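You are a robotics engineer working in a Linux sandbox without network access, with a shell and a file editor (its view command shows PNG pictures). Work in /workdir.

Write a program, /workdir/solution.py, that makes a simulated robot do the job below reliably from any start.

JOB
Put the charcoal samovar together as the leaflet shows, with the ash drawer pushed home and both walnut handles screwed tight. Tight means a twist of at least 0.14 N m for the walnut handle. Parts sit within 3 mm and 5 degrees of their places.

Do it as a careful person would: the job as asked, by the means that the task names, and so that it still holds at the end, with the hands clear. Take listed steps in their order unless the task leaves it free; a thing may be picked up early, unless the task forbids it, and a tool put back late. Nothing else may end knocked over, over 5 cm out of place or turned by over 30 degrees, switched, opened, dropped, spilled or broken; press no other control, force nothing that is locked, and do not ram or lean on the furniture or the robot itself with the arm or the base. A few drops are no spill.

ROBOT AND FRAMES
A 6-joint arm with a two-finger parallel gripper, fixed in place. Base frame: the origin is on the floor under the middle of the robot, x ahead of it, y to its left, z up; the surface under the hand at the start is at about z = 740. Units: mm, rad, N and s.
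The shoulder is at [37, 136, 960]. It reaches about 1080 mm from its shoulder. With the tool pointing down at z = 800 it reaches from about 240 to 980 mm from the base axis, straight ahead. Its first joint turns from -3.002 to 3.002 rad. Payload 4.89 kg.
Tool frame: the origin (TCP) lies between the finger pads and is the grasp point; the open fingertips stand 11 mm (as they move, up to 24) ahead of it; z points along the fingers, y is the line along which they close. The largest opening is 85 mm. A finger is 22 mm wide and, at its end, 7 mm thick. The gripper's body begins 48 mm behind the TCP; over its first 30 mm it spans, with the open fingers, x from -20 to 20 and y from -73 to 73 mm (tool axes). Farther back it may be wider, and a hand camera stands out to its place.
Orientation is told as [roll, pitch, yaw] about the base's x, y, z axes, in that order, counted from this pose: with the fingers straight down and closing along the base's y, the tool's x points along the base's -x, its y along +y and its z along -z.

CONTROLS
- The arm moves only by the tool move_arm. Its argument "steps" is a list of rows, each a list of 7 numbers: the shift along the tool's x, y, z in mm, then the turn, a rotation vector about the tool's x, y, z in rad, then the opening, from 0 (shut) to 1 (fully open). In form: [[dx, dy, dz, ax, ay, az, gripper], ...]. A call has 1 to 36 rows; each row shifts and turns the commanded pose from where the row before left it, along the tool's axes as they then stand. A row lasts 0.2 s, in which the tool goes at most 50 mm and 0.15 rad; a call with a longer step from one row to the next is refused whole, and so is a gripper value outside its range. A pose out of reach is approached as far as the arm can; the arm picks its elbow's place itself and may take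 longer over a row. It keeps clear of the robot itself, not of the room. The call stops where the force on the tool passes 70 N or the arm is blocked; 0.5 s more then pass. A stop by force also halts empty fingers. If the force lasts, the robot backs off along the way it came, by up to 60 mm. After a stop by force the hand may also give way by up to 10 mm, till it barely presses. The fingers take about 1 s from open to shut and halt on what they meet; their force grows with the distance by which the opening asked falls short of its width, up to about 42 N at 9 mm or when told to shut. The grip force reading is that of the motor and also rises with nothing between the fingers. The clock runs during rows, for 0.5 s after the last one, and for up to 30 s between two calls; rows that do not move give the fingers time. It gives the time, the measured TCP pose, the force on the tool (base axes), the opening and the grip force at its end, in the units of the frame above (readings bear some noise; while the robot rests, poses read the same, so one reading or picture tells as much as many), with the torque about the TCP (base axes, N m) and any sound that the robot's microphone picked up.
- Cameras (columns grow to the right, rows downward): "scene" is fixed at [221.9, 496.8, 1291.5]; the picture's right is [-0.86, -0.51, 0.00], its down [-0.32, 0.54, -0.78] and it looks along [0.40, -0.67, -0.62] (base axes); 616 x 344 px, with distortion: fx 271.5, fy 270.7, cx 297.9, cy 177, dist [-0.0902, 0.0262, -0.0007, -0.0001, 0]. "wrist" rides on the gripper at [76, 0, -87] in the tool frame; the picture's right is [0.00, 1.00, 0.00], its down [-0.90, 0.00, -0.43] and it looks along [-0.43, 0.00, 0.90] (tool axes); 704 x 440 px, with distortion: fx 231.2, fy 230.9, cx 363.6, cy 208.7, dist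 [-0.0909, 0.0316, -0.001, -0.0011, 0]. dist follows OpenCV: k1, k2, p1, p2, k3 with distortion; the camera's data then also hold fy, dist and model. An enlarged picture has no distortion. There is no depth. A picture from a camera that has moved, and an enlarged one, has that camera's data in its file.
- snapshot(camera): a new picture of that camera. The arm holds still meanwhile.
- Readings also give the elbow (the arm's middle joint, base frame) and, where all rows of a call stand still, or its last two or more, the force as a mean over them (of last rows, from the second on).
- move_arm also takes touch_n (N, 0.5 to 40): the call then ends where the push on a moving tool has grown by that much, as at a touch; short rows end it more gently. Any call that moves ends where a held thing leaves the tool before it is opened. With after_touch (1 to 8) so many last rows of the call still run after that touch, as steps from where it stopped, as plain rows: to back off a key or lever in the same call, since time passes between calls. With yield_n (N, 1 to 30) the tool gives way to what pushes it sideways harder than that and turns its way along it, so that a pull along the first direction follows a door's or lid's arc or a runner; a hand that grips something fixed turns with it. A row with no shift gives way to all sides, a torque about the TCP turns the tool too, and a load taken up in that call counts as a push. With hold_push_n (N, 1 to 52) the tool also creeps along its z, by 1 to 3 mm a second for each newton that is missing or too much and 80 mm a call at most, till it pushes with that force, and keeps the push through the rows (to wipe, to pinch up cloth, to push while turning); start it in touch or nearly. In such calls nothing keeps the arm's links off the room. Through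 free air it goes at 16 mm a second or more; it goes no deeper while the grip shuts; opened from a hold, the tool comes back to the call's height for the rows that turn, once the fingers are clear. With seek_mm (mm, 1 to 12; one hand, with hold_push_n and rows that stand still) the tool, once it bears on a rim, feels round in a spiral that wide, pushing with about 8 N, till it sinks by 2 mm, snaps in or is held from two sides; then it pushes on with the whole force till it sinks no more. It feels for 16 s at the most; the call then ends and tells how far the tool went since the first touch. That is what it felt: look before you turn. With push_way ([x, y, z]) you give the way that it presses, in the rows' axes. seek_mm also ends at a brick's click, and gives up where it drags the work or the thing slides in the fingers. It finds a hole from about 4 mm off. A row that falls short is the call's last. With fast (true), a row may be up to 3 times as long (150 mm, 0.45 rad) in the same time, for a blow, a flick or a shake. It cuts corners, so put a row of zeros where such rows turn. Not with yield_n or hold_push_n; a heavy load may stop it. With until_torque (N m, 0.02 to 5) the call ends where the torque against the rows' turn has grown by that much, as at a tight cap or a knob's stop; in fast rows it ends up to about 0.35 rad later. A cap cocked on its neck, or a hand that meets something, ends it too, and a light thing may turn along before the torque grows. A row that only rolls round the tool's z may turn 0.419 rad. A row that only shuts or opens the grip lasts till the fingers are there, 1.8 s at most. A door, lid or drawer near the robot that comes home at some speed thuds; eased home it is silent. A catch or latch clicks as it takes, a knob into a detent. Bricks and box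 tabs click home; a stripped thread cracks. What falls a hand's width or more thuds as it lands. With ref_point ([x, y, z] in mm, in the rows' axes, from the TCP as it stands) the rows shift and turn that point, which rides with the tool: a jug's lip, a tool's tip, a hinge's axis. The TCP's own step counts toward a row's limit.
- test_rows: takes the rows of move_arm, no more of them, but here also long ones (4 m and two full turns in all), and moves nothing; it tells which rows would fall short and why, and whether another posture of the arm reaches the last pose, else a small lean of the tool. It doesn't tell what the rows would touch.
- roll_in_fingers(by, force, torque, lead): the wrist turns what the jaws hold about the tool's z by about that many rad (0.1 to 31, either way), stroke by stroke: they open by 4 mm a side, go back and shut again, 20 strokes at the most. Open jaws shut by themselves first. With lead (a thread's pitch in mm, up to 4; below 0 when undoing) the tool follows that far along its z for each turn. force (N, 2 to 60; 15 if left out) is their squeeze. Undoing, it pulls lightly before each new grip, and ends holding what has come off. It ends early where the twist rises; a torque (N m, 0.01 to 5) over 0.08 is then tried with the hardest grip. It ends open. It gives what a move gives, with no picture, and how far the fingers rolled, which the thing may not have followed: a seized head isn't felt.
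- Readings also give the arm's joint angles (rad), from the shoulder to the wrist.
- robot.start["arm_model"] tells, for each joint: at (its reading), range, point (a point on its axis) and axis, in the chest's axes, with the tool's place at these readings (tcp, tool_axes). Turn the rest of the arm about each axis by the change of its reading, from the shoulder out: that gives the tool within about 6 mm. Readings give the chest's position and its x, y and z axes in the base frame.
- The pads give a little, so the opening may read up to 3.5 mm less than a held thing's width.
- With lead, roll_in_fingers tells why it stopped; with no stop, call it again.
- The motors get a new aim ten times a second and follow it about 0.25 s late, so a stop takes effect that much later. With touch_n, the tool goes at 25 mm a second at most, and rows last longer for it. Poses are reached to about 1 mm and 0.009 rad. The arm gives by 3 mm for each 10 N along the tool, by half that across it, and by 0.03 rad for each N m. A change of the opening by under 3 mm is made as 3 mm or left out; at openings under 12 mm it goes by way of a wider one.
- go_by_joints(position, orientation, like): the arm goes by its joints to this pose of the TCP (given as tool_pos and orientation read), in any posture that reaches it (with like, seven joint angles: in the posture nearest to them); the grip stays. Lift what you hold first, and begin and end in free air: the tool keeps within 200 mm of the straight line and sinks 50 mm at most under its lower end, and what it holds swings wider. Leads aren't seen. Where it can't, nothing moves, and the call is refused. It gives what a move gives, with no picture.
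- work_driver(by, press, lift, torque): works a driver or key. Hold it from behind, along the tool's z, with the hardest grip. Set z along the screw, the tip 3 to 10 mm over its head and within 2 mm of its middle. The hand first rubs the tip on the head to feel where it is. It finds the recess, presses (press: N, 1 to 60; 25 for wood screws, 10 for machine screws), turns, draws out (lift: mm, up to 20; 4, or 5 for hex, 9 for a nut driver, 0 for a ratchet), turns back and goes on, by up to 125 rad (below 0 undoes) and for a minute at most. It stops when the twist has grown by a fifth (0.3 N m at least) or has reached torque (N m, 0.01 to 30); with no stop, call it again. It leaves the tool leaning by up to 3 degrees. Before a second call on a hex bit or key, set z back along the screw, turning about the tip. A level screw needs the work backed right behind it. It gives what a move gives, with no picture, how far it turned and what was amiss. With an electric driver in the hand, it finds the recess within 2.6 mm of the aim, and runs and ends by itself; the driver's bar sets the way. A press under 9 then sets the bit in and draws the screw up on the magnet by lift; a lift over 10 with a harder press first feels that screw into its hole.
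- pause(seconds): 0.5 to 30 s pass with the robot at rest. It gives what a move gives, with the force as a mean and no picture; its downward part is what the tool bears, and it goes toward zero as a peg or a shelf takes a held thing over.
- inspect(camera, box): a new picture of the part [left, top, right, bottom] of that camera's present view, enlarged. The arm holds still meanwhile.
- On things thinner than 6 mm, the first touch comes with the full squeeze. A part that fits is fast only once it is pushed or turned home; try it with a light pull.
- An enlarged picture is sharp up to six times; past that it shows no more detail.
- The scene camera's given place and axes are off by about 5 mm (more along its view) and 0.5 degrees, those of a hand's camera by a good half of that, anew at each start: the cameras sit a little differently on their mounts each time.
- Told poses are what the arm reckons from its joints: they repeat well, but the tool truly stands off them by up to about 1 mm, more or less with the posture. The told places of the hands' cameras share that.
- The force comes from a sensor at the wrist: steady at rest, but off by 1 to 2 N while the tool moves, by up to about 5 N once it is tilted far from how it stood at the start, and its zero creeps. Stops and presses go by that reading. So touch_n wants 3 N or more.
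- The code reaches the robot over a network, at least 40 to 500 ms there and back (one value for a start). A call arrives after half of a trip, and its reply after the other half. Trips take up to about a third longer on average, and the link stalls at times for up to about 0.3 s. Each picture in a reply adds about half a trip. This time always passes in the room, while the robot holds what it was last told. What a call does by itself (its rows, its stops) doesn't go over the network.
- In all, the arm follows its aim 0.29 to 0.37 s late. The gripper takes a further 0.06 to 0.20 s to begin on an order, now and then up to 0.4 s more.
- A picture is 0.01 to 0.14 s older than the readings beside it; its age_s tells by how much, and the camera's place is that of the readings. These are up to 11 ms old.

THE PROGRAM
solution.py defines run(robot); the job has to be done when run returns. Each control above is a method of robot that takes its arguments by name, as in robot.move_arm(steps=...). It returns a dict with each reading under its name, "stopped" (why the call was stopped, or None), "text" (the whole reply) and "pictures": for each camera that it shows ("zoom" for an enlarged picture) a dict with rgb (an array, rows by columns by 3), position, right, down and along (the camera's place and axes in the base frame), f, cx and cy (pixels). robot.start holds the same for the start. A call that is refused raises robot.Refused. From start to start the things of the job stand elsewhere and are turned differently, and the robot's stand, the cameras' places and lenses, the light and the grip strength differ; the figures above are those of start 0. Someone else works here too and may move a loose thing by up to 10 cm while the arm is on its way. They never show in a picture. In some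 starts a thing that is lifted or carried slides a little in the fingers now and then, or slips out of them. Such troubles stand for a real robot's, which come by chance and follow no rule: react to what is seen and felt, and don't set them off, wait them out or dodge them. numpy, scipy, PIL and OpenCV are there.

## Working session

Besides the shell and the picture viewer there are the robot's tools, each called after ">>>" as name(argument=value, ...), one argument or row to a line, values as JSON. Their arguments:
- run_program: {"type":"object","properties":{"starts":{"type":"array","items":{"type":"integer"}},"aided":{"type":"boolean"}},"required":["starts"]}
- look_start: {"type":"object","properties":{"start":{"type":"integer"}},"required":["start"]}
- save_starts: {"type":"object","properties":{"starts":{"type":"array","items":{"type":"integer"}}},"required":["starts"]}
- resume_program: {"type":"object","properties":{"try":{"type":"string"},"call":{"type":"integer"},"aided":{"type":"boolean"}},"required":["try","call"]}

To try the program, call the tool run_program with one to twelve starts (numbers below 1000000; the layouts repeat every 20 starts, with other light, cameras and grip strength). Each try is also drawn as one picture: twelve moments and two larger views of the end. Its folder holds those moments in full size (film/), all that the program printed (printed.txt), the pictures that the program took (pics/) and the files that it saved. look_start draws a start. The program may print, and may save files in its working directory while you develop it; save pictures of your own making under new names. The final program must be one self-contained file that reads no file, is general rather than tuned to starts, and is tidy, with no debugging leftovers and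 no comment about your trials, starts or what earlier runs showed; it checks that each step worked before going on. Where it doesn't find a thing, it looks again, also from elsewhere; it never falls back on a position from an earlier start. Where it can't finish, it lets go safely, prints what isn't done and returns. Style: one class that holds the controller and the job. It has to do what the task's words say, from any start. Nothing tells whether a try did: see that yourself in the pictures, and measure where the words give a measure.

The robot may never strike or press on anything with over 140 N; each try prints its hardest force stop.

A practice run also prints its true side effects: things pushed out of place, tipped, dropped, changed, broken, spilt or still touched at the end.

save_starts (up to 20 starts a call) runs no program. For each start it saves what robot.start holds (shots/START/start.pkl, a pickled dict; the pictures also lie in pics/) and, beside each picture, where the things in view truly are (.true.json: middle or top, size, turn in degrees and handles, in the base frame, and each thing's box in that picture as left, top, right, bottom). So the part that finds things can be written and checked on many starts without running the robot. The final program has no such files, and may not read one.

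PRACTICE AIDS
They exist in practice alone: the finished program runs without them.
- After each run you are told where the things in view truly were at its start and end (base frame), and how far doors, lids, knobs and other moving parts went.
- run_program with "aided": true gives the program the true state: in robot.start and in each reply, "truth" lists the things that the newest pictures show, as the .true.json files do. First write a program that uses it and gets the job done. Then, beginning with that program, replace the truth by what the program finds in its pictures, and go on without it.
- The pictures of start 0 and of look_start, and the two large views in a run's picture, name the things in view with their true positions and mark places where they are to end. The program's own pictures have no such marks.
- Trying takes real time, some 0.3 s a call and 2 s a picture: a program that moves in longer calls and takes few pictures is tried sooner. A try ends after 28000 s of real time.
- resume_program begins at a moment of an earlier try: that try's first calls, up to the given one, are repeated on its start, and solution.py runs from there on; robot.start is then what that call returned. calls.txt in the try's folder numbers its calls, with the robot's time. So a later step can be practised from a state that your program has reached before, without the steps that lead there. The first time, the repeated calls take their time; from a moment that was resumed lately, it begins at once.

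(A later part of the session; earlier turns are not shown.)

```bash
cd /workdir; cat src/e_see.py
```

```text
    # ----- looking -----------------------------------------------------------------------------

    def picture(self, points):
        """An enlarged picture from the hand's camera that takes in the given points."""
        lens = self.lens
        rays = apply(inv(self.tool @ self.mount), points)
        rays = (rays / rays[:, 2:].clip(1)).clip((-1.7, -1.1, 1), (1.7, 1.1, 1))
        matrix = np.array([[lens['f'], 0, lens['cx']], [0, lens['f'], lens['cy']], [0, 0, 1]])
        uv = cv2.projectPoints(rays, np.zeros(3), np.zeros(3), matrix,
                               np.array(lens.get('dist', np.zeros(5)), float))[0][:, 0]
        size = np.array(lens['rgb'].shape[1::-1])
        low, high = uv.min(0).clip(0, size), uv.max(0).clip(0, size)
        half = size / 2 * np.max((high - low + 8) / size).clip(0.2, 1)
        middle = np.clip((low + high) / 2, half, size - half)
        frame = np.r_[middle - half, middle + half].round().astype(int).tolist()
        picture = self.robot.inspect(camera='wrist', box=frame)['pictures']['zoom']
        if self.gains is None:
            self.gains = colour_gains(picture['rgb'])
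        hand = SimpleNamespace(kind='hand', state='known', pose=self.tool,
                               model=hand_of(int(round(self.reading['finger_gap']))).in_view)
        screens = [hand] + [thing for thing in self.solids()
                            if thing.state != 'missing' and thing.kind != 'tray']
        return make_view(picture, camera_of(picture) @ self.mount_error, self.gains, screens)

    def look_at(self, point, distance, radius, yaw=0.0, lean=-0.3, aside=0.0):
        """A picture of the surroundings of a point, taken clear of the fingers."""
        ray = np.array([-0.17, 0, 0.985])
        top_at = self.height_map(self.table + TALLEST, self.held)
        for turn, more in product((yaw, yaw / 2), (0, -0.25, 0.25, -0.5)):
            T = (pose(point + (0, aside, 0)) @ pointing(turn, lean + more)
                 @ pose(-distance * ray - self.mount[:3, 3]))
            points = apply(T, self.moving_points())
            back = -T[:3, :3] @ ray
            T = pose(back / back[2] * max(np.max(top_at(points) + 21 - points[:, 2]), 0)) @ T
            if self.joints_for(T) is not None:
                if not self.held:
                    self.opening = OPEN
                self.travel(T)
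                return self.picture(point + lathe([(radius, 0)], sides=12)[0] @ T[:3, :3].T)
        raise RuntimeError('a place cannot be looked at')

    def search(self, views, things, tilt_sets):
        """Look for those of the things that are missing; every one of the pictures must agree."""
        colours = [unclaimed(view) for view in views]

        def fits(trial):
            return [judge(view, trial, maps) for view, maps in zip(views, colours)]

        found = []
        for kind in sorted({thing.kind for thing in things if thing.state == 'missing'}):
            poses = [thing.pose for thing in things
                     if thing.kind == kind and thing.state == 'missing' and thing.pose is not None]
            for tilts in tilt_sets:
                poses += candidates(views[-1], colours[-1], kind, tilts, self.floor_at)
            for trial in (new_thing(kind, P) for P in poses):
                if all(fit.shown > 0.5 for fit in fits(trial)):
                    trial.views = views
                    self.measure(trial)
                    evidence = sum(slide(view, maps, trial.model, trial.pose,
                                         screen_triangles(view), 0)[0]
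                                   for view, maps in zip(views, colours))
                    found.append((evidence * (1.1 if self.stands(trial) else 1), trial))
        for _, trial in sorted(found, key=lambda entry: -entry[0]):
            apart = [(999 if thing.pose is None else norm(middle_of(thing) - middle_of(trial)),
                      thing) for thing in things if thing.kind == trial.kind]
            missing = [entry for entry in apart if entry[1].state == 'missing']
            taken = any(gap < thing.model.radius and thing.state != 'missing'
                        for gap, thing in apart)
            if missing and not taken and convince(fits(trial)):
                thing = min(missing, key=lambda entry: entry[0])[1]
                thing.pose, thing.state = tidied(trial.kind, trial.pose), 'loose'
                thing.views = views
                if thing.kind != 'tray':
                    for view in views:
                        view.screens.append(thing)
                    colours = [unclaimed(view) for view in views]

    def stands(self, thing):
        origin = thing.pose[:3, 3]
        return tilt_of(thing.pose) < 0.08 and abs(origin[2] - self.floor_at(origin)) < 4

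    def measure(self, thing):
        """Refine a loose thing's pose from its pictures, and let it rest on its floor."""
        if not self.stands(thing):
            thing.pose = refit(thing, thing.views, LYING, (4, 2, 1.2, 1))
        if self.stands(thing):
            thing.pose = thing.pose @ swing(UP, thing.pose[2, :3])
        over = self.height_over_floor(apply(thing.pose, thing.model.corners))
        if thing.kind == 'samovar':
            over = thing.pose[2, 3] - self.table
        thing.pose = pose((0, 0, -over if -5 < over < 4 else 0)) @ thing.pose
        thing.pose = refit(thing, thing.views[-1:], STANDING, (4, 2, 1.2, 1))

    def review(self, views, wanted):
        """Bring the places of the loose parts up to date with the last of the pictures."""
        view = views[-1]
        for part in [part for part in self.parts if part.state == 'loose']:
            sight = view.camera[:3, 3] - middle_of(part)
            plain = norm(sight) < 400 and angle_between(sight, UP) < 1
            least = 0.25 if part.kind == wanted else 0.8 if plain else np.inf
            if judge(view, part, view.colours).shown < least:
                continue
            before = part.pose
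            part.views = part.views[-1:] + [view]
            self.measure(part)
            if not agrees(judge(view, part, view.colours)):
                part.pose, part.state, part.views = before, 'missing', []
                for other in views:
                    other.screens = [thing for thing in other.screens if thing is not part]
        if norm(view.camera[:3, 3] - views[0].camera[:3, 3]) > 50:
            self.search(views, [part for part in self.parts if part.kind == wanted], FALLEN)
            self.search(views, [part for part in self.parts if part.kind != wanted], RESTING)

    def find(self, kind):
        """A loose part of that kind, just seen and known from two sides."""
        def likeliest():
            return min((p for p in self.parts if p.kind == kind and p.state != 'seated'),
                       key=lambda p: (p.state != 'loose', 9 if p.pose is None else tilt_of(p.pose)))

        part = likeliest()
        spots = [self.samovar.pose[:3, 3] + (x, y, 0)
                 for x, y in product((-260, -70), (-460, -230, 0, 230, 460))]
        place = spots[2] if part.pose is None else middle_of(part)
        for spot in [place] + sorted(spots, key=lambda spot: norm(spot - place)):
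            views = []
            for side in SIDES if spot is place else SIDES[1:3]:
                try:
                    view = (self.look_at(middle_of(part), 270, 105, *side)
                            if part.state == 'loose' else self.look_at(spot, 350, 170, *side))
                except RuntimeError as trouble:
                    print(f'Looking for the {kind}: {trouble}.')
                    continue
                views = views[-1:] + [view]
                self.review(views, kind)
                part = likeliest()
                if part.state == 'loose' and len(part.views) > 1 and part.views[-1] is view:
                    return part
        raise LookupError(f'the {kind} is nowhere to be seen')

    def shift_samovar(self, P):
        """Take a new pose for the samovar; what sits on it goes along."""
        for part in self.parts:
            if part.state == 'seated':
                part.pose = P @ inv(self.samovar.pose) @ part.pose
        self.samovar.pose = P

    def find_samovar(self, centre, others=()):
        """Look over the table from high up till the samovar, and the other things, are seen."""
        before, self.samovar.state = self.samovar.pose, 'missing'
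        things = [self.samovar, *others]
        for dx, dy in ((0, 0), (-70, -300), (-70, 300), (130, 0), (130, -300), (130, 300),
                       (-170, 0)):
            try:
                view = self.look_at(np.r_[centre[:2] + (dx, dy), self.table], 500, 280, lean=0)
            except RuntimeError as trouble:
                print(f'Looking for the samovar: {trouble}.')
                continue
            view.screens = [thing for thing in view.screens if thing.state != 'seated']
            self.search([view], things, RESTING[:1])
            if all(thing.state != 'missing' for thing in things):
                break
        if self.samovar.state == 'missing':
            raise LookupError('the samovar is nowhere to be seen')
        if before is not None:
            found, self.samovar.pose = self.samovar.pose, before
            self.shift_samovar(found)

    def calibrate(self):
        """Find how the camera truly sits on the hand, from views of the samovar all round."""
        samovar = self.samovar
        views = [self.look_at(middle_of(samovar), distance, 135, *side)
                 for distance, *side in ((260, 0, 0, -220), (250, -1.3, -0.3), (230, 0, -0.9),
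                                         (250, 1.3, -0.3), (260, 0, 0, 220))]
        start = samovar.pose

        def placed(x):
            return start @ pose(x[6:9], (0, 0, x[9]))

        def placing(x):
            return [inv(view.camera @ pose(x[:3], x[3:6]) @ pose(play[:3], play[3:])) @ placed(x)
                    for view, play in zip(views, x[10:].reshape(-1, 6))]

        spreads = ([3] * 3 + [0.006] * 3 + [10, 10, 0.6, 0.05]
                   + ([0.3] * 3 + [0.0006] * 3) * len(views))
        x = adjust([(view, samovar.model, screen_triangles(view, samovar)) for view in views],
                   placing, spreads, (16, 8, 4, 2, 1.5, 1, 1, 1), 700)
        samovar.pose, error = placed(x), pose(x[:3], x[3:6])
        for view in views:
            view.camera = view.camera @ error
        if min(judge(view, samovar, view.colours).edges for view in views) < 0.5:
            return False
        self.mount_error = self.mount_error @ error
        self.table = samovar.pose[2, 3]
        return True

    def survey(self):
        """Find the samovar, the trays and the parts on them."""
        for _ in range(3):
            self.find_samovar(np.array([610.0, 0.0]), self.trays)
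            if self.calibrate():
                break
        else:
            raise LookupError('the samovar cannot be made out')
        trays = sorted((tray for tray in self.trays if tray.pose is not None),
                       key=lambda tray: -tray.pose[1, 3])
        for yaws, tray in product(((0.6, -0.6), (-0.2, 1.1), (0.2, -1.1)), trays):
            if any(part.state == 'missing' for part in self.parts):
                views = [self.look_at(middle_of(tray), 380, 185, yaw) for yaw in yaws]
                tray.state = 'missing'
                self.search(views, [tray], RESTING[:1])
                tray.state = 'loose'
                self.search(views, self.parts, RESTING)
```

```bash
cd /workdir; cat src/f_do.py
```

```text
    # ----- choosing grips ----------------------------------------------------------------------

    def rater(self, part):
        """A function that rates a pose of the hand round a part: low is good, inf won't do."""
        others = self.obstacles(part)
        top_at = self.height_map(self.table, part)

        def rate(grip, T, offsets=()):
            for gap in (grip.width, grip.opening):
                if self.height_over_floor(apply(T, hand_of(gap).whole.corners)) < 1.2:
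                    return np.inf
            near = others[norm(others - apply(T, (0, 0, -60)), axis=1) < 190]
            near = near[norm(apply(inv(T), near) * (0.8, 1, 0.5) - (16, 0, -35), axis=1) < 125]
            room = 99
            poses = [(grip.opening, T), (grip.width, T), (grip.opening, T @ pose((0, 0, -25))),
                     (grip.opening, T @ BACK)] + [(grip.width, pose(d) @ T) for d in offsets]
            for gap, at in poses:
                room = min(room, hand_clearance(gap, at, near))
                if room < 1.5:
                    return np.inf
            for at in (T @ BACK, pose((0, 0, 70)) @ T, T):
                joints = self.joints_for(at)
                if joints is None:
                    return np.inf
            wrist = self.wrist_points(joints)
            if np.min(wrist[:, 2] - top_at(wrist)) < 5:
                return np.inf
            failures = sum(norm(B[:3, 3] - T[:3, 3]) < 15 and norm(turn_of(inv(B) @ T)) < 0.4
                           for B in self.blocked)
            return 3 * max(1 - room / 10, 0) ** 2 + 2 * failures

        return rate

    def choose_grip(self, part, grips, rate_goal):
        """The best grip that suits both the part's place and a goal that rate_goal offers."""
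        rate = self.rater(part)
        best, lowest = None, np.inf
        for grip in sorted(grips, key=lambda grip: grip.cost):
            if grip.cost >= lowest - 0.25:
                break
            cost = grip.cost + rate(grip, part.pose @ grip.tool)
            if cost >= lowest or hand_clearance(grip.width + 5, grip.tool, part.model.cloud) < 0:
                continue
            room = hand_clearance(grip.opening, grip.tool, part.model.cloud)
            if room < 2.5:
                continue
            more, grip.goal = rate_goal(grip, rate)
            cost += more + 3 * max(1 - room / 10, 0) ** 2
            if cost < lowest:
                best, lowest = grip, cost
        return best

    @staticmethod
    def best_goal(grip, rate, goals, offsets=()):
        """Of (cost, pose) goals for a part, the one that is best with the hand counted in."""
        goals = [(cost + 0.5 * abs(course_of(P @ grip.tool)[3]), P) for cost, P in goals]
        best = (np.inf, None)
        for cost, P in sorted(goals, key=lambda goal: goal[0]):
            if cost >= best[0]:
                break
            best = min(best, (cost + rate(grip, P @ grip.tool, offsets), P), key=lambda g: g[0])
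        return best

    def grip_for_seat(self, part, step):
        """A grip with which the part can go straight to its seat, or None."""
        seat = self.samovar.pose @ step.seat
        goals = [(0, P) for P in alike_poses(part.kind, seat)]
        offsets = step.way_in @ seat[:3, :3].T
        return self.choose_grip(part, grips_for(part, SITES[part.kind][:1], step.leans),
                                lambda grip, rate: self.best_goal(grip, rate, goals, offsets))

    def free_spots(self, part):
        """The roomiest places on the trays for a part, as (cost, point)."""
        here = middle_of(part)
        grid = np.array([(x, y, 4) for x, y in product(range(-90, 91, 15), repeat=2)])
        spots = np.concatenate([apply(tray.pose, grid) for tray in self.trays
                                if tray.pose is not None] + [[here]])
        room = cKDTree(self.obstacles(part)[:, :2]).query(spots[:, :2])[0] - part.model.radius
        costs = np.maximum(1 - room / 45, 0) ** 2 + norm(spots[:, :2] - here[:2], axis=1) / 500
        chosen = []
        for k in np.argsort(costs):
            if len(chosen) < 3 and all(norm(spots[k] - spot) > 50 for _, spot in chosen):
                chosen.append((costs[k], spots[k]))
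        return chosen

    def rested_at(self, part, turn, spot):
        """A part's pose when it is turned so and just touches the floor at a spot."""
        corners = apply(turn, part.model.corners)
        middle = apply(turn, part.model.middle)
        return pose((*(spot[:2] - middle[:2]), self.floor_at(spot) - corners[:, 2].min())) @ turn

    def grip_for_turning(self, part, step):
        """A grip that brings a part nearer to standing free, or the key to lying flat."""
        spots = self.free_spots(part)
        others = cKDTree(self.obstacles(part))
        axis = UP
        if part.kind == 'tap key':
            axis = np.array([np.copysign(1, part.pose[2, 0]), 0, 0])
        tilt = angle_between(part.pose[:3, :3] @ axis, UP)
        rights_itself = part.kind not in ('fire pipe', 'walnut handle')
        aims = [0] + [0.7] * int(rights_itself and tilt > 1) + [PI / 2] * int(tilt > 1.8) + [tilt]

        def unhandy(P):
            """How far a part is turned from the way in which it is best taken up again."""
            if tilt_of(P) > 0.1:
                return abs(np.arctan2(P[1, 2], -P[0, 2]))
            seat = self.samovar.pose @ step.seat
            return 0 if part.kind in ROUND else angle_between(P[:3, 0], seat[:3, 0])

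        def has_room(P):
            points = apply(P, part.model.corners[::3])
            return np.isinf(others.query(points, distance_upper_bound=7)[0]).all()

        def rate_goal(grip, rate):
            level = pointing(0) @ inv(grip.tool)
            level[:3, 3] = 0
            now = angle_between(level[:3, :3] @ axis, UP)
            turn = swing(level[:3, :3] @ axis, UP, 1 - aim / max(now, 1e-6)) @ level
            goals = [(cost + drop / 8 + unhandy(spin(yaw) @ turn),
                      pose((0, 0, drop)) @ self.rested_at(part, spin(yaw) @ turn, spot))
                     for (cost, spot), yaw, drop in
                     product(spots, np.arange(8) * PI / 4, (0, 8, 16) if aim else (0,))]
            return self.best_goal(grip, rate, [(cost, P) for cost, P in goals if has_room(P)])

        for aim in aims:
            grips = grips_for(part, SITES[part.kind][::-1], (-PI, 0, PI), lean_cost=0)
            for grip in grips:
                tilt_after = abs(angle_between(-grip.tool[:3, 2], axis) - aim)
                grip.cost += (PI - tilt_of(part.pose @ grip.tool)) ** 2
                grip.cost += tilt_after ** 2 if tilt_after < FLATTEST else np.inf
            grip = self.choose_grip(part, grips, rate_goal)
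            if grip:
                return grip
        raise RuntimeError(f'there is no room to grip the {part.kind}')

    # ----- handling parts ----------------------------------------------------------------------

    def picture_of(self, part, margin):
        """A picture of a part and its surroundings from where the hand is."""
        return self.picture(middle_of(part) + (part.model.radius + margin) * SIX_WAYS)

    def pick(self, part, grip):
        """Look once more from close by, and take the part."""
        planned = part.pose
        self.opening = grip.opening
        self.travel(planned @ grip.tool @ BACK)
        self.review([self.picture_of(part, 25)], part.kind)
        if part.state != 'loose':
            raise RuntimeError(f'the {part.kind} is no longer there')
        part.pose = nearest_alike(part.kind, part.pose, planned)
        T = part.pose @ grip.tool
        change = inv(planned @ grip.tool) @ T
        if norm(change[:3, 3]) > 10 or norm(turn_of(change)) > 0.25:
            raise RuntimeError(f'the {part.kind} lies otherwise than it seemed')
        T[2, 3] += max(1.2 - self.height_over_floor(apply(T, hand_of(grip.width).whole.corners)), 0)
        self.move([T @ BACK, T @ pose((0, 0, -35))], pace=10)
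        self.move([T], pace=5, touch=6)
        if norm(self.tool[:3, 3] - T[:3, 3]) < 3:
            self.set_opening(0)
        if not -4 < self.reading['finger_gap'] - grip.width < 3:
            self.set_opening(grip.opening)
            self.move([self.aim @ BACK], pace=8)
            self.blocked.append(T)
            part.state = 'missing'
            raise RuntimeError(f'the fingers missed the {part.kind}')
        if part.kind == 'tap key' and self.stands(part):
            self.holder.pose, self.holder.state = part.pose, 'loose'
        self.in_hand = inv(self.tool) @ part.pose
        self.in_hand[1, 3] -= apply(self.in_hand, grip.point)[1]
        self.held, self.grip, self.way_out, part.state = part, grip, [], 'held'
        if part.taken_at is None or apply(part.pose, part.model.corners)[:, 2].min() < self.table + 8:
            part.taken_at = part.pose

    def measure_in_hand(self, view):
        """See how the held part sits in the fingers, where it may have slid or swung."""
        part, tool = self.held, self.tool
        expected = part.pose
        spreads = (1.5, 0.3, 1.0, 0.01, 0.05, 0.06 if part.kind == 'teapot' else 0.01)

        def fitted(start):
            part.pose = start
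            part.pose = refit(part, [view], spreads, (4, 2, 1, 0.7, 0.7), tool)
            return judge(view, part, view.colours).edges, part.pose

        edges, best = fitted(expected)
        if edges < 0.62:
            pivot, screens = apply(expected, self.grip.point), screen_triangles(view, part)
            trials = [pose(tool[:3, 2] * slid) @ about(pivot, pose(turn=tool[:3, 1] * swung))
                      @ expected for slid, swung in product((0, 5, 10), np.arange(-5, 6) * 0.1)]
            other = fitted(max(
                trials, key=lambda P: slide(view, view.colours, part.model, P, screens, 2)[0]))
            if other[0] > edges + 0.04:
                edges, best = other
        part.pose = best if edges > 0.35 else expected
        self.in_hand = inv(tool) @ part.pose
        if edges <= 0.35:
            raise RuntimeError(f'the {part.kind} sits askew in the fingers')

    def tool_for(self, goal):
        """The tool pose that brings the held part to a goal."""
        return nearest_alike(self.held.kind, goal, self.held.pose) @ inv(self.in_hand)

    def release(self):
        """Open the fingers and draw the hand straight back."""
        part, self.held = self.held, None
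        part.state, part.views = 'loose', []
        self.set_opening(self.grip.opening)
        self.move([self.aim @ BACK] * 2, pace=8)

    def set_down(self, goal):
        """Put the held part down on a free place."""
        above = pose((0, 0, 22))
        self.travel(above @ goal @ inv(self.in_hand))
        self.measure_in_hand(self.picture(apply(self.held.pose, self.held.model.corners)))
        T = self.tool_for(goal)
        self.move([above @ T], pace=8)
        self.move([pose((0, 0, -4)) @ T], pace=3, touch=4)
        self.release()

    def give_up_hold(self):
        """After a mishap: put back what is still in the fingers, or else set it down below."""
        try:
            if self.held:
                self.feel_way(self.way_out or [pose(10 * UP) @ self.aim], 15)
                self.travel(pose(30 * UP) @ self.tool_for(self.held.taken_at))
        except (RuntimeError, self.robot.Refused) as trouble:
            print(f'No way back: {trouble}.')
        try:
            if self.held:
                height = self.height_over_floor(apply(self.held.pose, self.held.model.corners))
                self.move([pose(-(height + 5) * UP) @ self.aim], pace=4, touch=4)
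                self.release()
        except RuntimeError as trouble:
            print(f'While letting go: {trouble}.')

    def seat_of(self, step):
        """Where a part belongs, going by the part that it sits on."""
        seat = self.samovar.pose @ step.seat
        for below in self.parts:
            if below.kind == step.sits_on and below.state == 'seated':
                level = (seat[2, 3] - below.pose[2, 3]) / below.pose[2, 2]
                seat[:2, 3] = apply(below.pose, (0, 0, level))[:2]
        return seat

    def off_seat(self, part, step):
        """How far a part is from its place, as a shift and a turn."""
        off = inv(nearest_alike(part.kind, self.samovar.pose @ step.seat, part.pose)) @ part.pose
        return norm(off[:3, 3]), norm(turn_of(off))

    def check_samovar(self, view, least_shift):
        """Refine the samovar's pose from a picture; tells whether it is where it should be."""
        samovar, before = self.samovar, self.samovar.pose
        samovar.pose = refit(samovar, [view], (3, 3, 0.2, 0.001, 0.001, 0.02), (5, 2, 1.2, 1, 1))
        fit = judge(view, samovar, view.colours)
        found, samovar.pose = samovar.pose, before
        if fit.shown > 0.1 and fit.edges < 0.45:
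            return False
        if fit.shown > 0.1 and norm(found[:3, 3] - before[:3, 3]) >= least_shift:
            self.shift_samovar(found)
        return True

    def line_up(self, step):
        """Hold the part before its seat, true to what the camera shows of both."""
        part = self.held
        for _ in range(4):
            seat = self.seat_of(step)
            view = self.picture(np.r_[apply(part.pose, part.model.corners),
                                      seat[:3, 3] + SIX_WAYS * (70, 70, 0)])
            self.measure_in_hand(view)
            if not self.check_samovar(view, 1.3 if step.sits_on else 0):
                return False
            T = pose(seat[:3, :3] @ step.way_in[-1]) @ self.tool_for(self.seat_of(step))
            change = inv(self.tool) @ T
            self.feel_way([T])
            if norm(change[:3, 3]) < 3 and norm(turn_of(change)) < 0.04:
                break
        return True

    def push_home(self, step, depth_left):
        """Push the held part in till depth_left remains, feeling round where it catches."""
        seat = self.seat_of(step)
        way = -seat[:3, :3] @ step.way_in[-1] / norm(step.way_in[-1])
        idle = np.array(self.reading['contact_force'])

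        def across(vector):
            return vector - way * (vector @ way)

        def short():
            return (seat[:3, 3] - self.held.pose[:3, 3]) @ way - depth_left

        for push in (5, 10, 10):
            self.move([pose(way * (max(short(), 0) + 5)) @ self.aim], pace=3, touch=push)
            if short() < 2.5 and (push > 5 or depth_left):
                return True
            aside = across(self.reading['contact_force'] - idle)
            if short() >= 2.5 and norm(aside) > 1.5:
                self.move([pose(aside / norm(aside) * 0.6) @ self.aim])
        rows = [[0, 0, 0, 0, 0, 0, 0]] * 4
        self.take_reply(self.robot.move_arm(steps=rows, hold_push_n=10, seek_mm=4,
                                            push_way=(self.tool[:3, :3].T @ way).tolist()))
        self.move([pose(way * (short() + 4)) @ self.aim], pace=3, touch=5)
        return short() < 2.5

    def screw_tight(self):
        """Turn the held handle down its stud till it takes the twist."""
        part, self.held = self.held, None
        for _ in range(6):
            self.take_reply(self.robot.roll_in_fingers(by=31, force=15, torque=TIGHT, lead=1.0))
            if self.reading['stopped']:
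                break
        part.tight = 'rose to the torque' in str(self.reading['stopped'])
        self.held, self.grip.opening = part, self.reading['finger_gap']

    def insert(self, step):
        """Carry the held part to its seat and push it in, a handle as far as the thread."""
        part = self.held
        screwed = part.kind == 'walnut handle'
        goal = inv(self.samovar.pose) @ self.grip.goal
        for _ in range(3):
            way = [self.samovar.pose @ pose(offset) @ goal @ inv(self.in_hand)
                   for offset in step.way_in @ step.seat[:3, :3].T]
            if self.off_seat(part, step)[0] < norm(step.way_in[-1]) + 10:
                self.feel_way(way[::-1], 20)
            raised = [pose(2.5 * UP) @ T for T in way]
            self.travel(raised[0])
            self.way_out = way[::-1]
            if len(way) > 1:
                self.feel_way(raised[1:])
            if not self.line_up(step):
                self.move(self.way_out, pace=8)
                self.way_out = []
                self.find_samovar(self.samovar.pose[:3, 3])
            elif screwed and (norm(self.in_hand[:2, 3]) > 2 or tilt_of(self.in_hand) < PI - 0.05):
                raise RuntimeError('the handle does not sit on the axis of the hand')
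            elif self.push_home(step, STUD_TOUCH if screwed else 0):
                return
        raise RuntimeError(f'the {part.kind} does not go in')

    def put_on(self, step):
        """Fit the held part, let go and look how it sits."""
        part = self.held
        screwed = part.kind == 'walnut handle'
        if not screwed or self.off_seat(part, step)[0] > STUD_TOUCH + 1.5:
            self.insert(step)
        if screwed:
            self.screw_tight()
        self.release()
        view = self.picture_of(part, 50)
        self.check_samovar(view, 1.3)
        part.pose = nearest_alike(part.kind, self.seat_of(step), part.pose)
        part.pose = refit(part, [view], (2, 2, 1, 0.02, 0.02, 0.05), (4, 2, 1.2, 1, 1))
        return agrees(judge(view, part, view.colours))

    # ----- the job -----------------------------------------------------------------------------

    def sits(self, part, step):
        shift, turn = self.off_seat(part, step)
        return shift < 2.8 and turn < 0.08 and (part.tight or part.kind != 'walnut handle')

    def try_step(self, step):
        """Fit a part, or turn it where it cannot be taken as it lies. Gives it once it sits."""
        part = self.find(step.kind)
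        if self.sits(part, step):
            return part
        grip = self.grip_for_seat(part, step)
        if grip:
            self.pick(part, grip)
            return part if self.put_on(step) and self.sits(part, step) else None
        grip = self.grip_for_turning(part, step)
        self.pick(part, grip)
        self.set_down(grip.goal)
        return None

    def do_step(self, step):
        for _ in range(10):
            try:
                step.part = self.try_step(step)
            except (RuntimeError, self.robot.Refused) as trouble:
                print(f'Once more: {trouble}.')
                self.give_up_hold()
            if step.part:
                step.part.state = 'seated'
                return
        raise LookupError(f'the {step.kind} could not be fitted')

    def run(self):
        try:
            self.survey()
            for step in self.steps:
                self.do_step(step)
            self.look_at(middle_of(self.samovar) + (0, 0, 70), 380, 190, 0.4, -0.75)
        except (LookupError, RuntimeError, self.robot.Refused) as trouble:
            print(f'Stopped: {trouble}.')
            self.give_up_hold()
        left = [step.kind for step in self.steps if step.part is None]
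        print('Not done: ' + ', '.join(left) + '.' if left else 'The samovar is put together.')


def run(robot):
    SamovarBuilder(robot).run()
```

```bash
cd /workdir; cat tail.py dev.py g5.py g3.py g4.py rp.py ed.py
```

```text
# ===== development only =====
import pickle, time, traceback
MODE='job'
_KIND={'charcoal samovar':'samovar','slate fittings tray':'tray','slate samovar tray':'tray','enamel teapot':'teapot','enamel teapot lid':'teapot lid'}
_log=open('log.txt','w',buffering=1); _print=print
def print(*a):
    _print(*a,file=_log)
    if str(a[0])[:4] in ('Once','Stop','Not ','The ','END ','Look','Trac'): _print(*a)
def _f(v): return np.round(np.asarray(v,float),1).tolist()
class Spy:
    def __init__(s,robot): s.r=robot; s.start=robot.start; s.Refused=robot.Refused; s.n=0; s.truth=robot.start.get('truth'); s.before=None; s.clock=0
    def __getattr__(s,name):
        def call(**k):
            if s.before and name!='inspect': s.before()
            r=getattr(s.r,name)(**k); s.n+=1
            s.clock=r.get('clock',s.clock)
            if r.get('truth'): s.truth=r['truth']
            if name!='inspect':
                print(f"   #{s.n} t{s.clock:.0f} {name} n{len(k.get('steps',[]))} { {a:b for a,b in k.items() if a!='steps'} or ''} {r['tool_pos']} {r['orientation']} F{r['contact_force']} gap {r['finger_gap']} {r.get('fingers rolled','')} {str(r['stopped'] or '')[:70]} {[l for l in r['text'].splitlines() if 'sound' in l.lower() or 'hear' in l.lower()] or ''}")
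            return r
        return call
_judge=judge
class Dev(SamovarBuilder):
    def __init__(s,robot):
        super().__init__(Spy(robot)); s.last=None; s.np=0; s.robot.before=s.dump
    def picture(s,points):
        s.dump(); v=super().picture(points); s.last=v; v.mount_error=s.mount_error; s.np+=1; s.t0=time.process_time()
        print(f'   #{s.robot.n} picture {s.np} f={v.focal:.0f}')
        pickle.dump(dict(image=v.image.astype(np.float16),camera=v.camera,focal=v.focal,centre=v.centre,tool=s.tool,gap=s.reading['finger_gap'],table=s.table,truth=s.robot.truth,
            things=[(t.kind,t.state,t.pose) for t in s.solids()],grip=s.grip and vars(s.grip)),open(f'v{s.np:03d}.pkl','wb'))
        return v
    def dump(s):
        v,s.last=s.last,None
        if v is None: return
        im=np.ascontiguousarray(v.image.clip(0,255).astype(np.uint8)); txt=[]
        for t in s.solids():
            if t.state=='missing': continue
            _,uv,_,_=outline(v,t.model,inv(v.camera)@t.pose,screen_triangles(v,t),500)
            for u in uv: cv2.circle(im,(int(u[0]*16),int(u[1]*16)),10,{'loose':(0,255,0),'held':(255,0,255),'seated':(0,255,255)}[t.state],-1,cv2.LINE_AA,4)
            j=judge(v,t,v.colours)
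            if j.shown>0.08: txt.append(f'{t.kind[-6:]}:{t.state[0]} s{j.shown:.2f} e{j.edges:.2f} c{j.colours:.2f} {s.err(t)}')
        print(f'      cpu {time.process_time()-s.t0:.1f} | '+' | '.join(txt))
        im=np.ascontiguousarray(im[::-1,::-1,::-1]); cv2.putText(im,str(s.np),(8,24),0,0.8,(255,255,255),2); cv2.imwrite(f'o{s.np:03d}.jpg',im)
    def err(s,t):
        c=[x for x in s.robot.truth or [] if _KIND.get(x['name'],x['name'])==t.kind]
        if not c: return ''
        m=middle_of(t)
        x=min(c,key=lambda x:norm(m-x['centre']))
        return f"d{_f(m-x['centre'])} t{np.degrees(tilt_of(t.pose)):.0f}/{x['tilt']}"
    def pick(s,part,grip):
        print(f'PICK {part.kind} {_f(part.pose[:3,3])} tilt {tilt_of(part.pose):.2f} cost {grip.cost:.2f} open {grip.opening} {course_of(part.pose@grip.tool)[3:].round(2)} -> {course_of(grip.goal@grip.tool)[3:].round(2)}')
        super().pick(part,grip)
    def measure_in_hand(s,view):
        a=s.in_hand; super().measure_in_hand(view); p=apply(a,s.held.model.middle)
        print('      in hand shift',_f(apply(s.in_hand,s.held.model.middle)-p),'turn',turn_of(s.in_hand@inv(a)).round(3))
    def check_samovar(s,view,least):
        a=s.samovar.pose; r=super().check_samovar(view,least); print('      samovar',r,_f(s.samovar.pose[:3,3]-a[:3,3]),turn_of(s.samovar.pose@inv(a))[2].round(4)); return r
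    def push_home(s,step,left):
        r=super().push_home(step,left); print('      push_home',r,'off seat',_f(s.held.pose[:3,3]-s.seat_of(step)[:3,3])); return r
    def sits(s,part,step):
        r=super().sits(part,step); seat=s.samovar.pose@step.seat
        if s.off_seat(part,step)[0]<30: print('SEATED',r,part.kind,'off',_f(part.pose[:3,3]-seat[:3,3]),turn_of(inv(nearest_alike(part.kind,seat,part.pose))@part.pose).round(3))
        return r
    def take_reply(s,reply,aim=None):
        if aim is not None and not reply['stopped'] and norm(aim[:3,3]-reply['tool_pos'])>2: print('      LAG',_f(reply['tool_pos']-aim[:3,3]),reply['text'][-200:].replace('\n',' / ') if norm(aim[:3,3]-reply['tool_pos'])>5 else '')
        super().take_reply(reply,aim)
    def calibrate(s):
        r=super().calibrate(); print('CALIB',r,_f(s.samovar.pose[:3,3]),_f(s.mount_error[:3,3]),turn_of(s.mount_error).round(4)); return r
def run(robot):
    d=Dev(robot)
    try: d.survey() if MODE=='survey' else d.run()
    except Exception: print(traceback.format_exc())
    d.dump(); print('END clock',d.robot.clock,'cpu',time.process_time())
import os
os.environ['OMP_NUM_THREADS']=os.environ['OPENBLAS_NUM_THREADS']='1'
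import pickle,json,glob,sys,os
sys.path.insert(0,'/workdir')
from PIL import Image
exec(''.join(open(f).read() for f in sorted(glob.glob('/workdir/src/*.py'))))
def cam_of(p):
    C=np.eye(4); u,_,vt=np.linalg.svd(np.c_[p['right'],p['down'],p['along']]); C[:3,:3]=u@vt; C[:3,3]=p['position']; return C
def tool_of(pos,o):
    T=np.eye(4); T[:3,:3]=Rotation.from_euler('xyz',o).as_matrix(); T=T@pointing(0); T[:3,3]=pos; return T
def Th(kind,P): return SimpleNamespace(kind=kind,model=model_of(kind),pose=P)
def draw(view,items,im=None,count=900):
    im=np.ascontiguousarray(view.image.clip(0,255).astype(np.uint8)) if im is None else im
    for k,t in enumerate(items):
        _,uv,_,_=outline(view,t.model,inv(view.camera)@t.pose,screen_triangles(view,t),count)
        for u in uv: cv2.circle(im,(int(u[0]*16),int(u[1]*16)),12,[(0,255,0),(255,0,255),(0,255,255),(255,255,0)][k%4],-1,cv2.LINE_AA,4)
    return im
def sheet(ims,cols,out='/workdir/m.png',sc=1,rot=True):
    ims=[i[::-1,::-1] if rot else i for i in ims]
    h=max(i.shape[0] for i in ims); w=max(i.shape[1] for i in ims)
    ims=[np.pad(i,((0,h-i.shape[0]),(0,w-i.shape[1]),(0,0))) for i in ims]; ims+=[ims[0]*0]*(-len(ims)%cols)
    I=Image.fromarray(np.vstack([np.hstack(ims[i:i+cols]) for i in range(0,len(ims),cols)])); I.resize((int(I.width*sc),int(I.height*sc)),Image.LANCZOS).save(out)
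RUNS=sorted(glob.glob('/workdir/runs/01[12]_*'))
def load(r,n):
    f=f'{r}/{n}.pkl'
    return pickle.load(open(f,'rb')) if os.path.exists(f) else None
def truth_of(r):
    out={}
    for f in sorted(glob.glob(r+'/*.pkl')):
        p=pickle.load(open(f,'rb'))
        for t in (p.get('truth') or []) if isinstance(p,dict) else []: out[(t['name'],tuple(t['centre']))]=t
    return list(out.values())
def view_of(p,H=np.eye(4),g=np.ones(3)):
    T=tool_of(*p['tool'][:2]); return make_view(p,cam_of(p)@H,g,[SimpleNamespace(kind='hand',model=hand_of(min(85,round(p['tool'][2]))).in_view,pose=T)])
def calib(views,A,model=None):
    m=model or model_of('samovar'); n=len(views)
    def placing(x):
        H=pose(x[:3],x[3:6]); P=A@pose(x[6:9],(0,0,x[9]))
        return [inv(v.camera@H@pose(j[:3],j[3:]))@P for v,j in zip(views,x[10:].reshape(-1,6))]
    x=adjust([(v,m,screen_triangles(v)) for v in views],placing,[3]*3+[.006]*3+[10,10,1.5,.05]+([.4]*3+[.0007]*3)*n,[8,4,2,1.5,1,1,1],count=700)
    return pose(x[:3],x[3:6]),A@pose(x[6:9],(0,0,x[9])),x
KIND={'charcoal samovar':'samovar','slate fittings tray':'tray','slate samovar tray':'tray','enamel teapot':'teapot','enamel teapot lid':'teapot lid','tank lid':'tank lid','pierced crown':'pierced crown','fire pipe':'fire pipe','drip bowl':'drip bowl','ash drawer':'ash drawer','tap key':'tap key','walnut handle':'walnut handle'}
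def true_pose(t):
    k=KIND[t['name']]; m=model_of(k); R=spin(np.radians(t['yaw']+(180 if k=='ash drawer' else 90)))
    if t.get('tilt',0)>5: R=spin(np.radians(t['yaw']))@pose(turn=(0,-np.radians(t['tilt']),0))
    P=pose(t['centre'])@R@pose(-m.middle)
    if t.get('tilt',0)<=5: P[2,3]=t['foot_top_z'][0]
    if k=='samovar': P[:2,3]=np.array(t['centre'][:2])+R[:2,0]*42
    return k,P
def scene_of(r):
    out=[]
    for t in truth_of(r):
        if t['name'] in KIND:
            k,P=true_pose(t)
            if not any(k==a and norm(P[:3,3]-Q[:3,3])<8 for a,Q in out): out.append((k,P))
    return out
exec(open('/workdir/rp.py').read())
for run in ('014_start0','014_start1','014_start3','014_start8'):
    b,v,d=replay(run,1); v.screens=v.screens[:1]
    things=[b.samovar,*b.trays]; b.search([v],things,RESTING[:1])
    print([(t.state,t.pose is not None and t.pose[:3,3].round(0).tolist(),t.pose is not None and [round(float(x),2) for x in vars(judge(v,t,v.colours)).values()]) for t in things])
exec(open('/workdir/rp.py').read())
import time
for run,pairs in (('014_start0',((7,8),(9,10))),('014_start1',((7,8),(9,10))),('014_start3',((8,9),(10,11))),('014_start8',((8,9),(10,11)))):
    b,_,d=replay(run,pairs[0][0])
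    for ns in pairs:
        t0=time.time(); views=[]; truth=[]
        for n in ns:
            _,v,d=replay(run,n); v.screens=v.screens[:1]+[b.samovar]; views.append(v); truth+=d['truth']
        c=on_level(v,v.size/2,740); tray=min(b.trays,key=lambda t:norm(t.pose[:3,3]-c))
        tray.state='missing'; b.search(views,[tray],RESTING[:1]); print('tray',tray.state,tray.pose[:3,3].round(1),turn_of(tray.pose).round(2),[(t['centre'],t['yaw']) for t in d['truth'] if 'tray' in t['name']]); tray.state='loose'
        #
        print(run,ns,round(time.time()-t0),[(p.kind,round(min([norm(middle_of(p)-t['centre']) for t in truth if KIND.get(t['name'])==p.kind]+[999]),1)) for p in b.parts if p.state=='loose' and p.views[-1] is views[-1]])
exec(open('/workdir/rp.py').read())
ims=[]
for run,n,c,yaw in (('014_start0',8,(489,274),-1),('014_start0',15,(489,274),-1),('014_start3',9,(601,181),-3),('014_start3',11,(600,-410),0)):
    b,v,d=replay(run,n); v.screens=v.screens[:1]
    t=new_thing('tray',pose((*c,740),(0,0,np.radians(yaw))))
    k=2; big=SimpleNamespace(**vars(v)); big.image=cv2.resize(v.image,None,fx=k,fy=k,interpolation=cv2.INTER_CUBIC); big.focal*=k; big.centre=(v.centre+.5)*k-.5; big.size=v.size*k
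    big.image=255*(big.image.clip(0,255)/255)**0.7
    im=draw(big,[t],count=400)
    ims.append(im[:, 300:1200] if n!=15 else im[:, 200:1100])
sheet(ims,2)
exec(open('/workdir/plan.py').read().split("if __name__")[0])
def replay(run,n):
    d=pickle.load(open(f'/workdir/runs/{run}/v{n:03d}.pkl','rb'))
    st=pickle.load(open(f"/workdir/shots/{int(run.split('start')[1])%20}/start.pkl",'rb'))
    b=SamovarBuilder(SimpleNamespace(start=st,Refused=KeyError)); b.table=d['table']
    for k,state,P in d['things']:
        t=next(t for t in [b.samovar,b.holder,*b.trays,*b.parts] if t.kind==k and t.pose is None); t.pose=P; t.state=state
        if state=='held': b.held=t; b.in_hand=inv(d['tool'])@P; b.grip=SimpleNamespace(**d['grip'])
    T=d['tool']; b.reading=dict(st,tool_pos=T[:3,3],orientation=Rotation.from_matrix((T@inv(pointing(0)))[:3,:3]).as_euler('xyz'),finger_gap=d['gap']); b.aim=T
    im=d['image'].astype(np.float32)
    hand=SimpleNamespace(kind='hand',state='',model=hand_of(int(round(d['gap']))).in_view,pose=T)
    v=SimpleNamespace(image=im,camera=d['camera'],focal=d['focal'],centre=d['centre'],size=np.array(im.shape[1::-1]),edges=edge_maps(im),colours=material_maps(im),screens=[hand]+[t for t in b.solids() if t.state!='missing' and t.kind!='tray'])
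    return b,v,d
import glob
def _find(a):
    fs=[f for f in glob.glob('/workdir/src/*.py') if a in open(f).read()]
    assert len(fs)==1 and open(fs[0]).read().count(a)==1,(a,fs)
    return fs[0],open(fs[0]).read()
def sub(*x):
    a,b=x[-2:]; f,s=_find(a); open(f,'w').write(s.replace(a,b))
def between(*x):
    a,b,new=x[-3:]; f,s=_find(a); i=s.index(a); j=s.index(b,i) if b else len(s); open(f,'w').write(s[:i]+new+s[j:])
```

```bash
cd /workdir; sed -n 10,32p src/b_vis.py; python g4.py; python g5.py; python g3.py; grep -n "'tray'" -A6 src_014/a_geo.py | head -20
```

```text
def colour_gains(rgb):
    """Factors that undo the light's cast and strength, judged by the table's wood."""
    shades = np.log(rgb.reshape(-1, 3) + 4.0)
    red, yellow = (shades[:, :2] - shades[:, 1:]).T
    wood = shades[(red > 0.06) & (red < 0.4) & (yellow > 0.2) & (yellow < 0.7)]
    return TABLE_COLOUR / np.exp(np.median(wood, 0)) if len(wood) > 1000 else np.ones(3)


def make_view(picture, camera, gains, screens):
    """A picture with its camera's pose and with the things that may hide others in it."""
    image = cv2.GaussianBlur(np.float32(picture['rgb'] * gains), (0, 0), 0.8)
    return SimpleNamespace(image=image, camera=camera, focal=picture['f'], screens=screens,
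                           centre=np.array([picture['cx'], picture['cy']]),
                           size=np.array(image.shape[1::-1]),
                           edges=edge_maps(image), colours=material_maps(image))


def material_maps(image):
    """For each material, how much likelier it is at each pixel than bare table or tray."""
    def shade(rgb):
        return np.log(np.reshape(rgb, (-1, 3)) + 10.0) @ [[12.5, 0, 1.1], [-12.5, 9, 1.1],
[('loose', [699.0, -22.0, 740.0], [1.0, 0.8, 0.65]), ('loose', [503.0, -312.0, 740.0], [0.87, 0.9, 0.74]), ('loose', [442.0, 276.0, 740.0], [0.81, 0.54, 0.59])]
[('loose', [641.0, 30.0, 740.0], [1.0, 0.8, 0.74]), ('loose', [445.0, -265.0, 740.0], [0.87, 0.8, 0.79]), ('missing', False, False)]
[('loose', [791.0, -116.0, 740.0], [0.78, 0.7, 0.81]), ('loose', [589.0, 183.0, 740.0], [1.0, 0.64, 0.4]), ('missing', False, False)]
[('loose', [689.0, -120.0, 740.0], [1.0, 0.76, 0.74]), ('loose', [467.0, 163.0, 740.0], [0.94, 0.63, 0.49]), ('missing', False, False)]
tray loose [489.4 272.3 740.1] [0.   0.   0.03] [([489.0, 274.0, 747.0], -91.0)]
014_start0 (7, 8) 1 []
tray loose [ 498.6 -303.3  740.1] [ 0.    0.   -0.07] [([498.0, -303.0, 752.0], -95.0)]
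014_start0 (9, 10) 1 []
tray loose [439.1 309.7 740.1] [-0.    0.   -1.57] [([444.0, 314.0, 747.0], -90.0)]
014_start1 (7, 8) 1 []
tray loose [ 452.  -261.1  740. ] [0. 0. 0.] [([450.0, -260.0, 752.0], -90.0)]
014_start1 (9, 10) 1 []
tray loose [597.4 182.8 740.2] [-0.    0.    3.11] [([601.0, 181.0, 747.0], -93.0)]
014_start3 (8, 9) 1 []
tray loose [ 601.5 -410.1  740. ] [-0.    0.   -3.14] [([600.0, -410.0, 752.0], -90.0)]
014_start3 (10, 11) 1 []
tray loose [497.3 161.5 739.4] [0. 0. 0.] [([498.0, 162.0, 747.0], -90.0)]
014_start8 (8, 9) 1 []
tray loose [ 493.9 -408.7  739.3] [ 0.    0.   -0.03] [([494.0, -408.0, 752.0], -92.0)]
014_start8 (10, 11) 1 []
167:    'tray': [
168-        ('slate', slab(-125.5, 125.5, -130.5, 130.5, 14,
169-                       [(1, 0), (0, 2), (0, 7), (1.2, 11.5), (4, 14), (6.5, 12), (8, 4)]))],
170-    'key holder': [('slate', lathe([(0, 0), (11, 0), (8.7, 20), (0, 20)], sides=20))],
171-    'ash drawer': [
172-        ('iron', slab(3, 61, -13.2, 13.2, 2, [(0, 0), (0, 19), (2.2, 19), (2.2, 2)])),
173-        ('brass', box(0, 3, -16.4, 16.4, 0, 23.6)),
```

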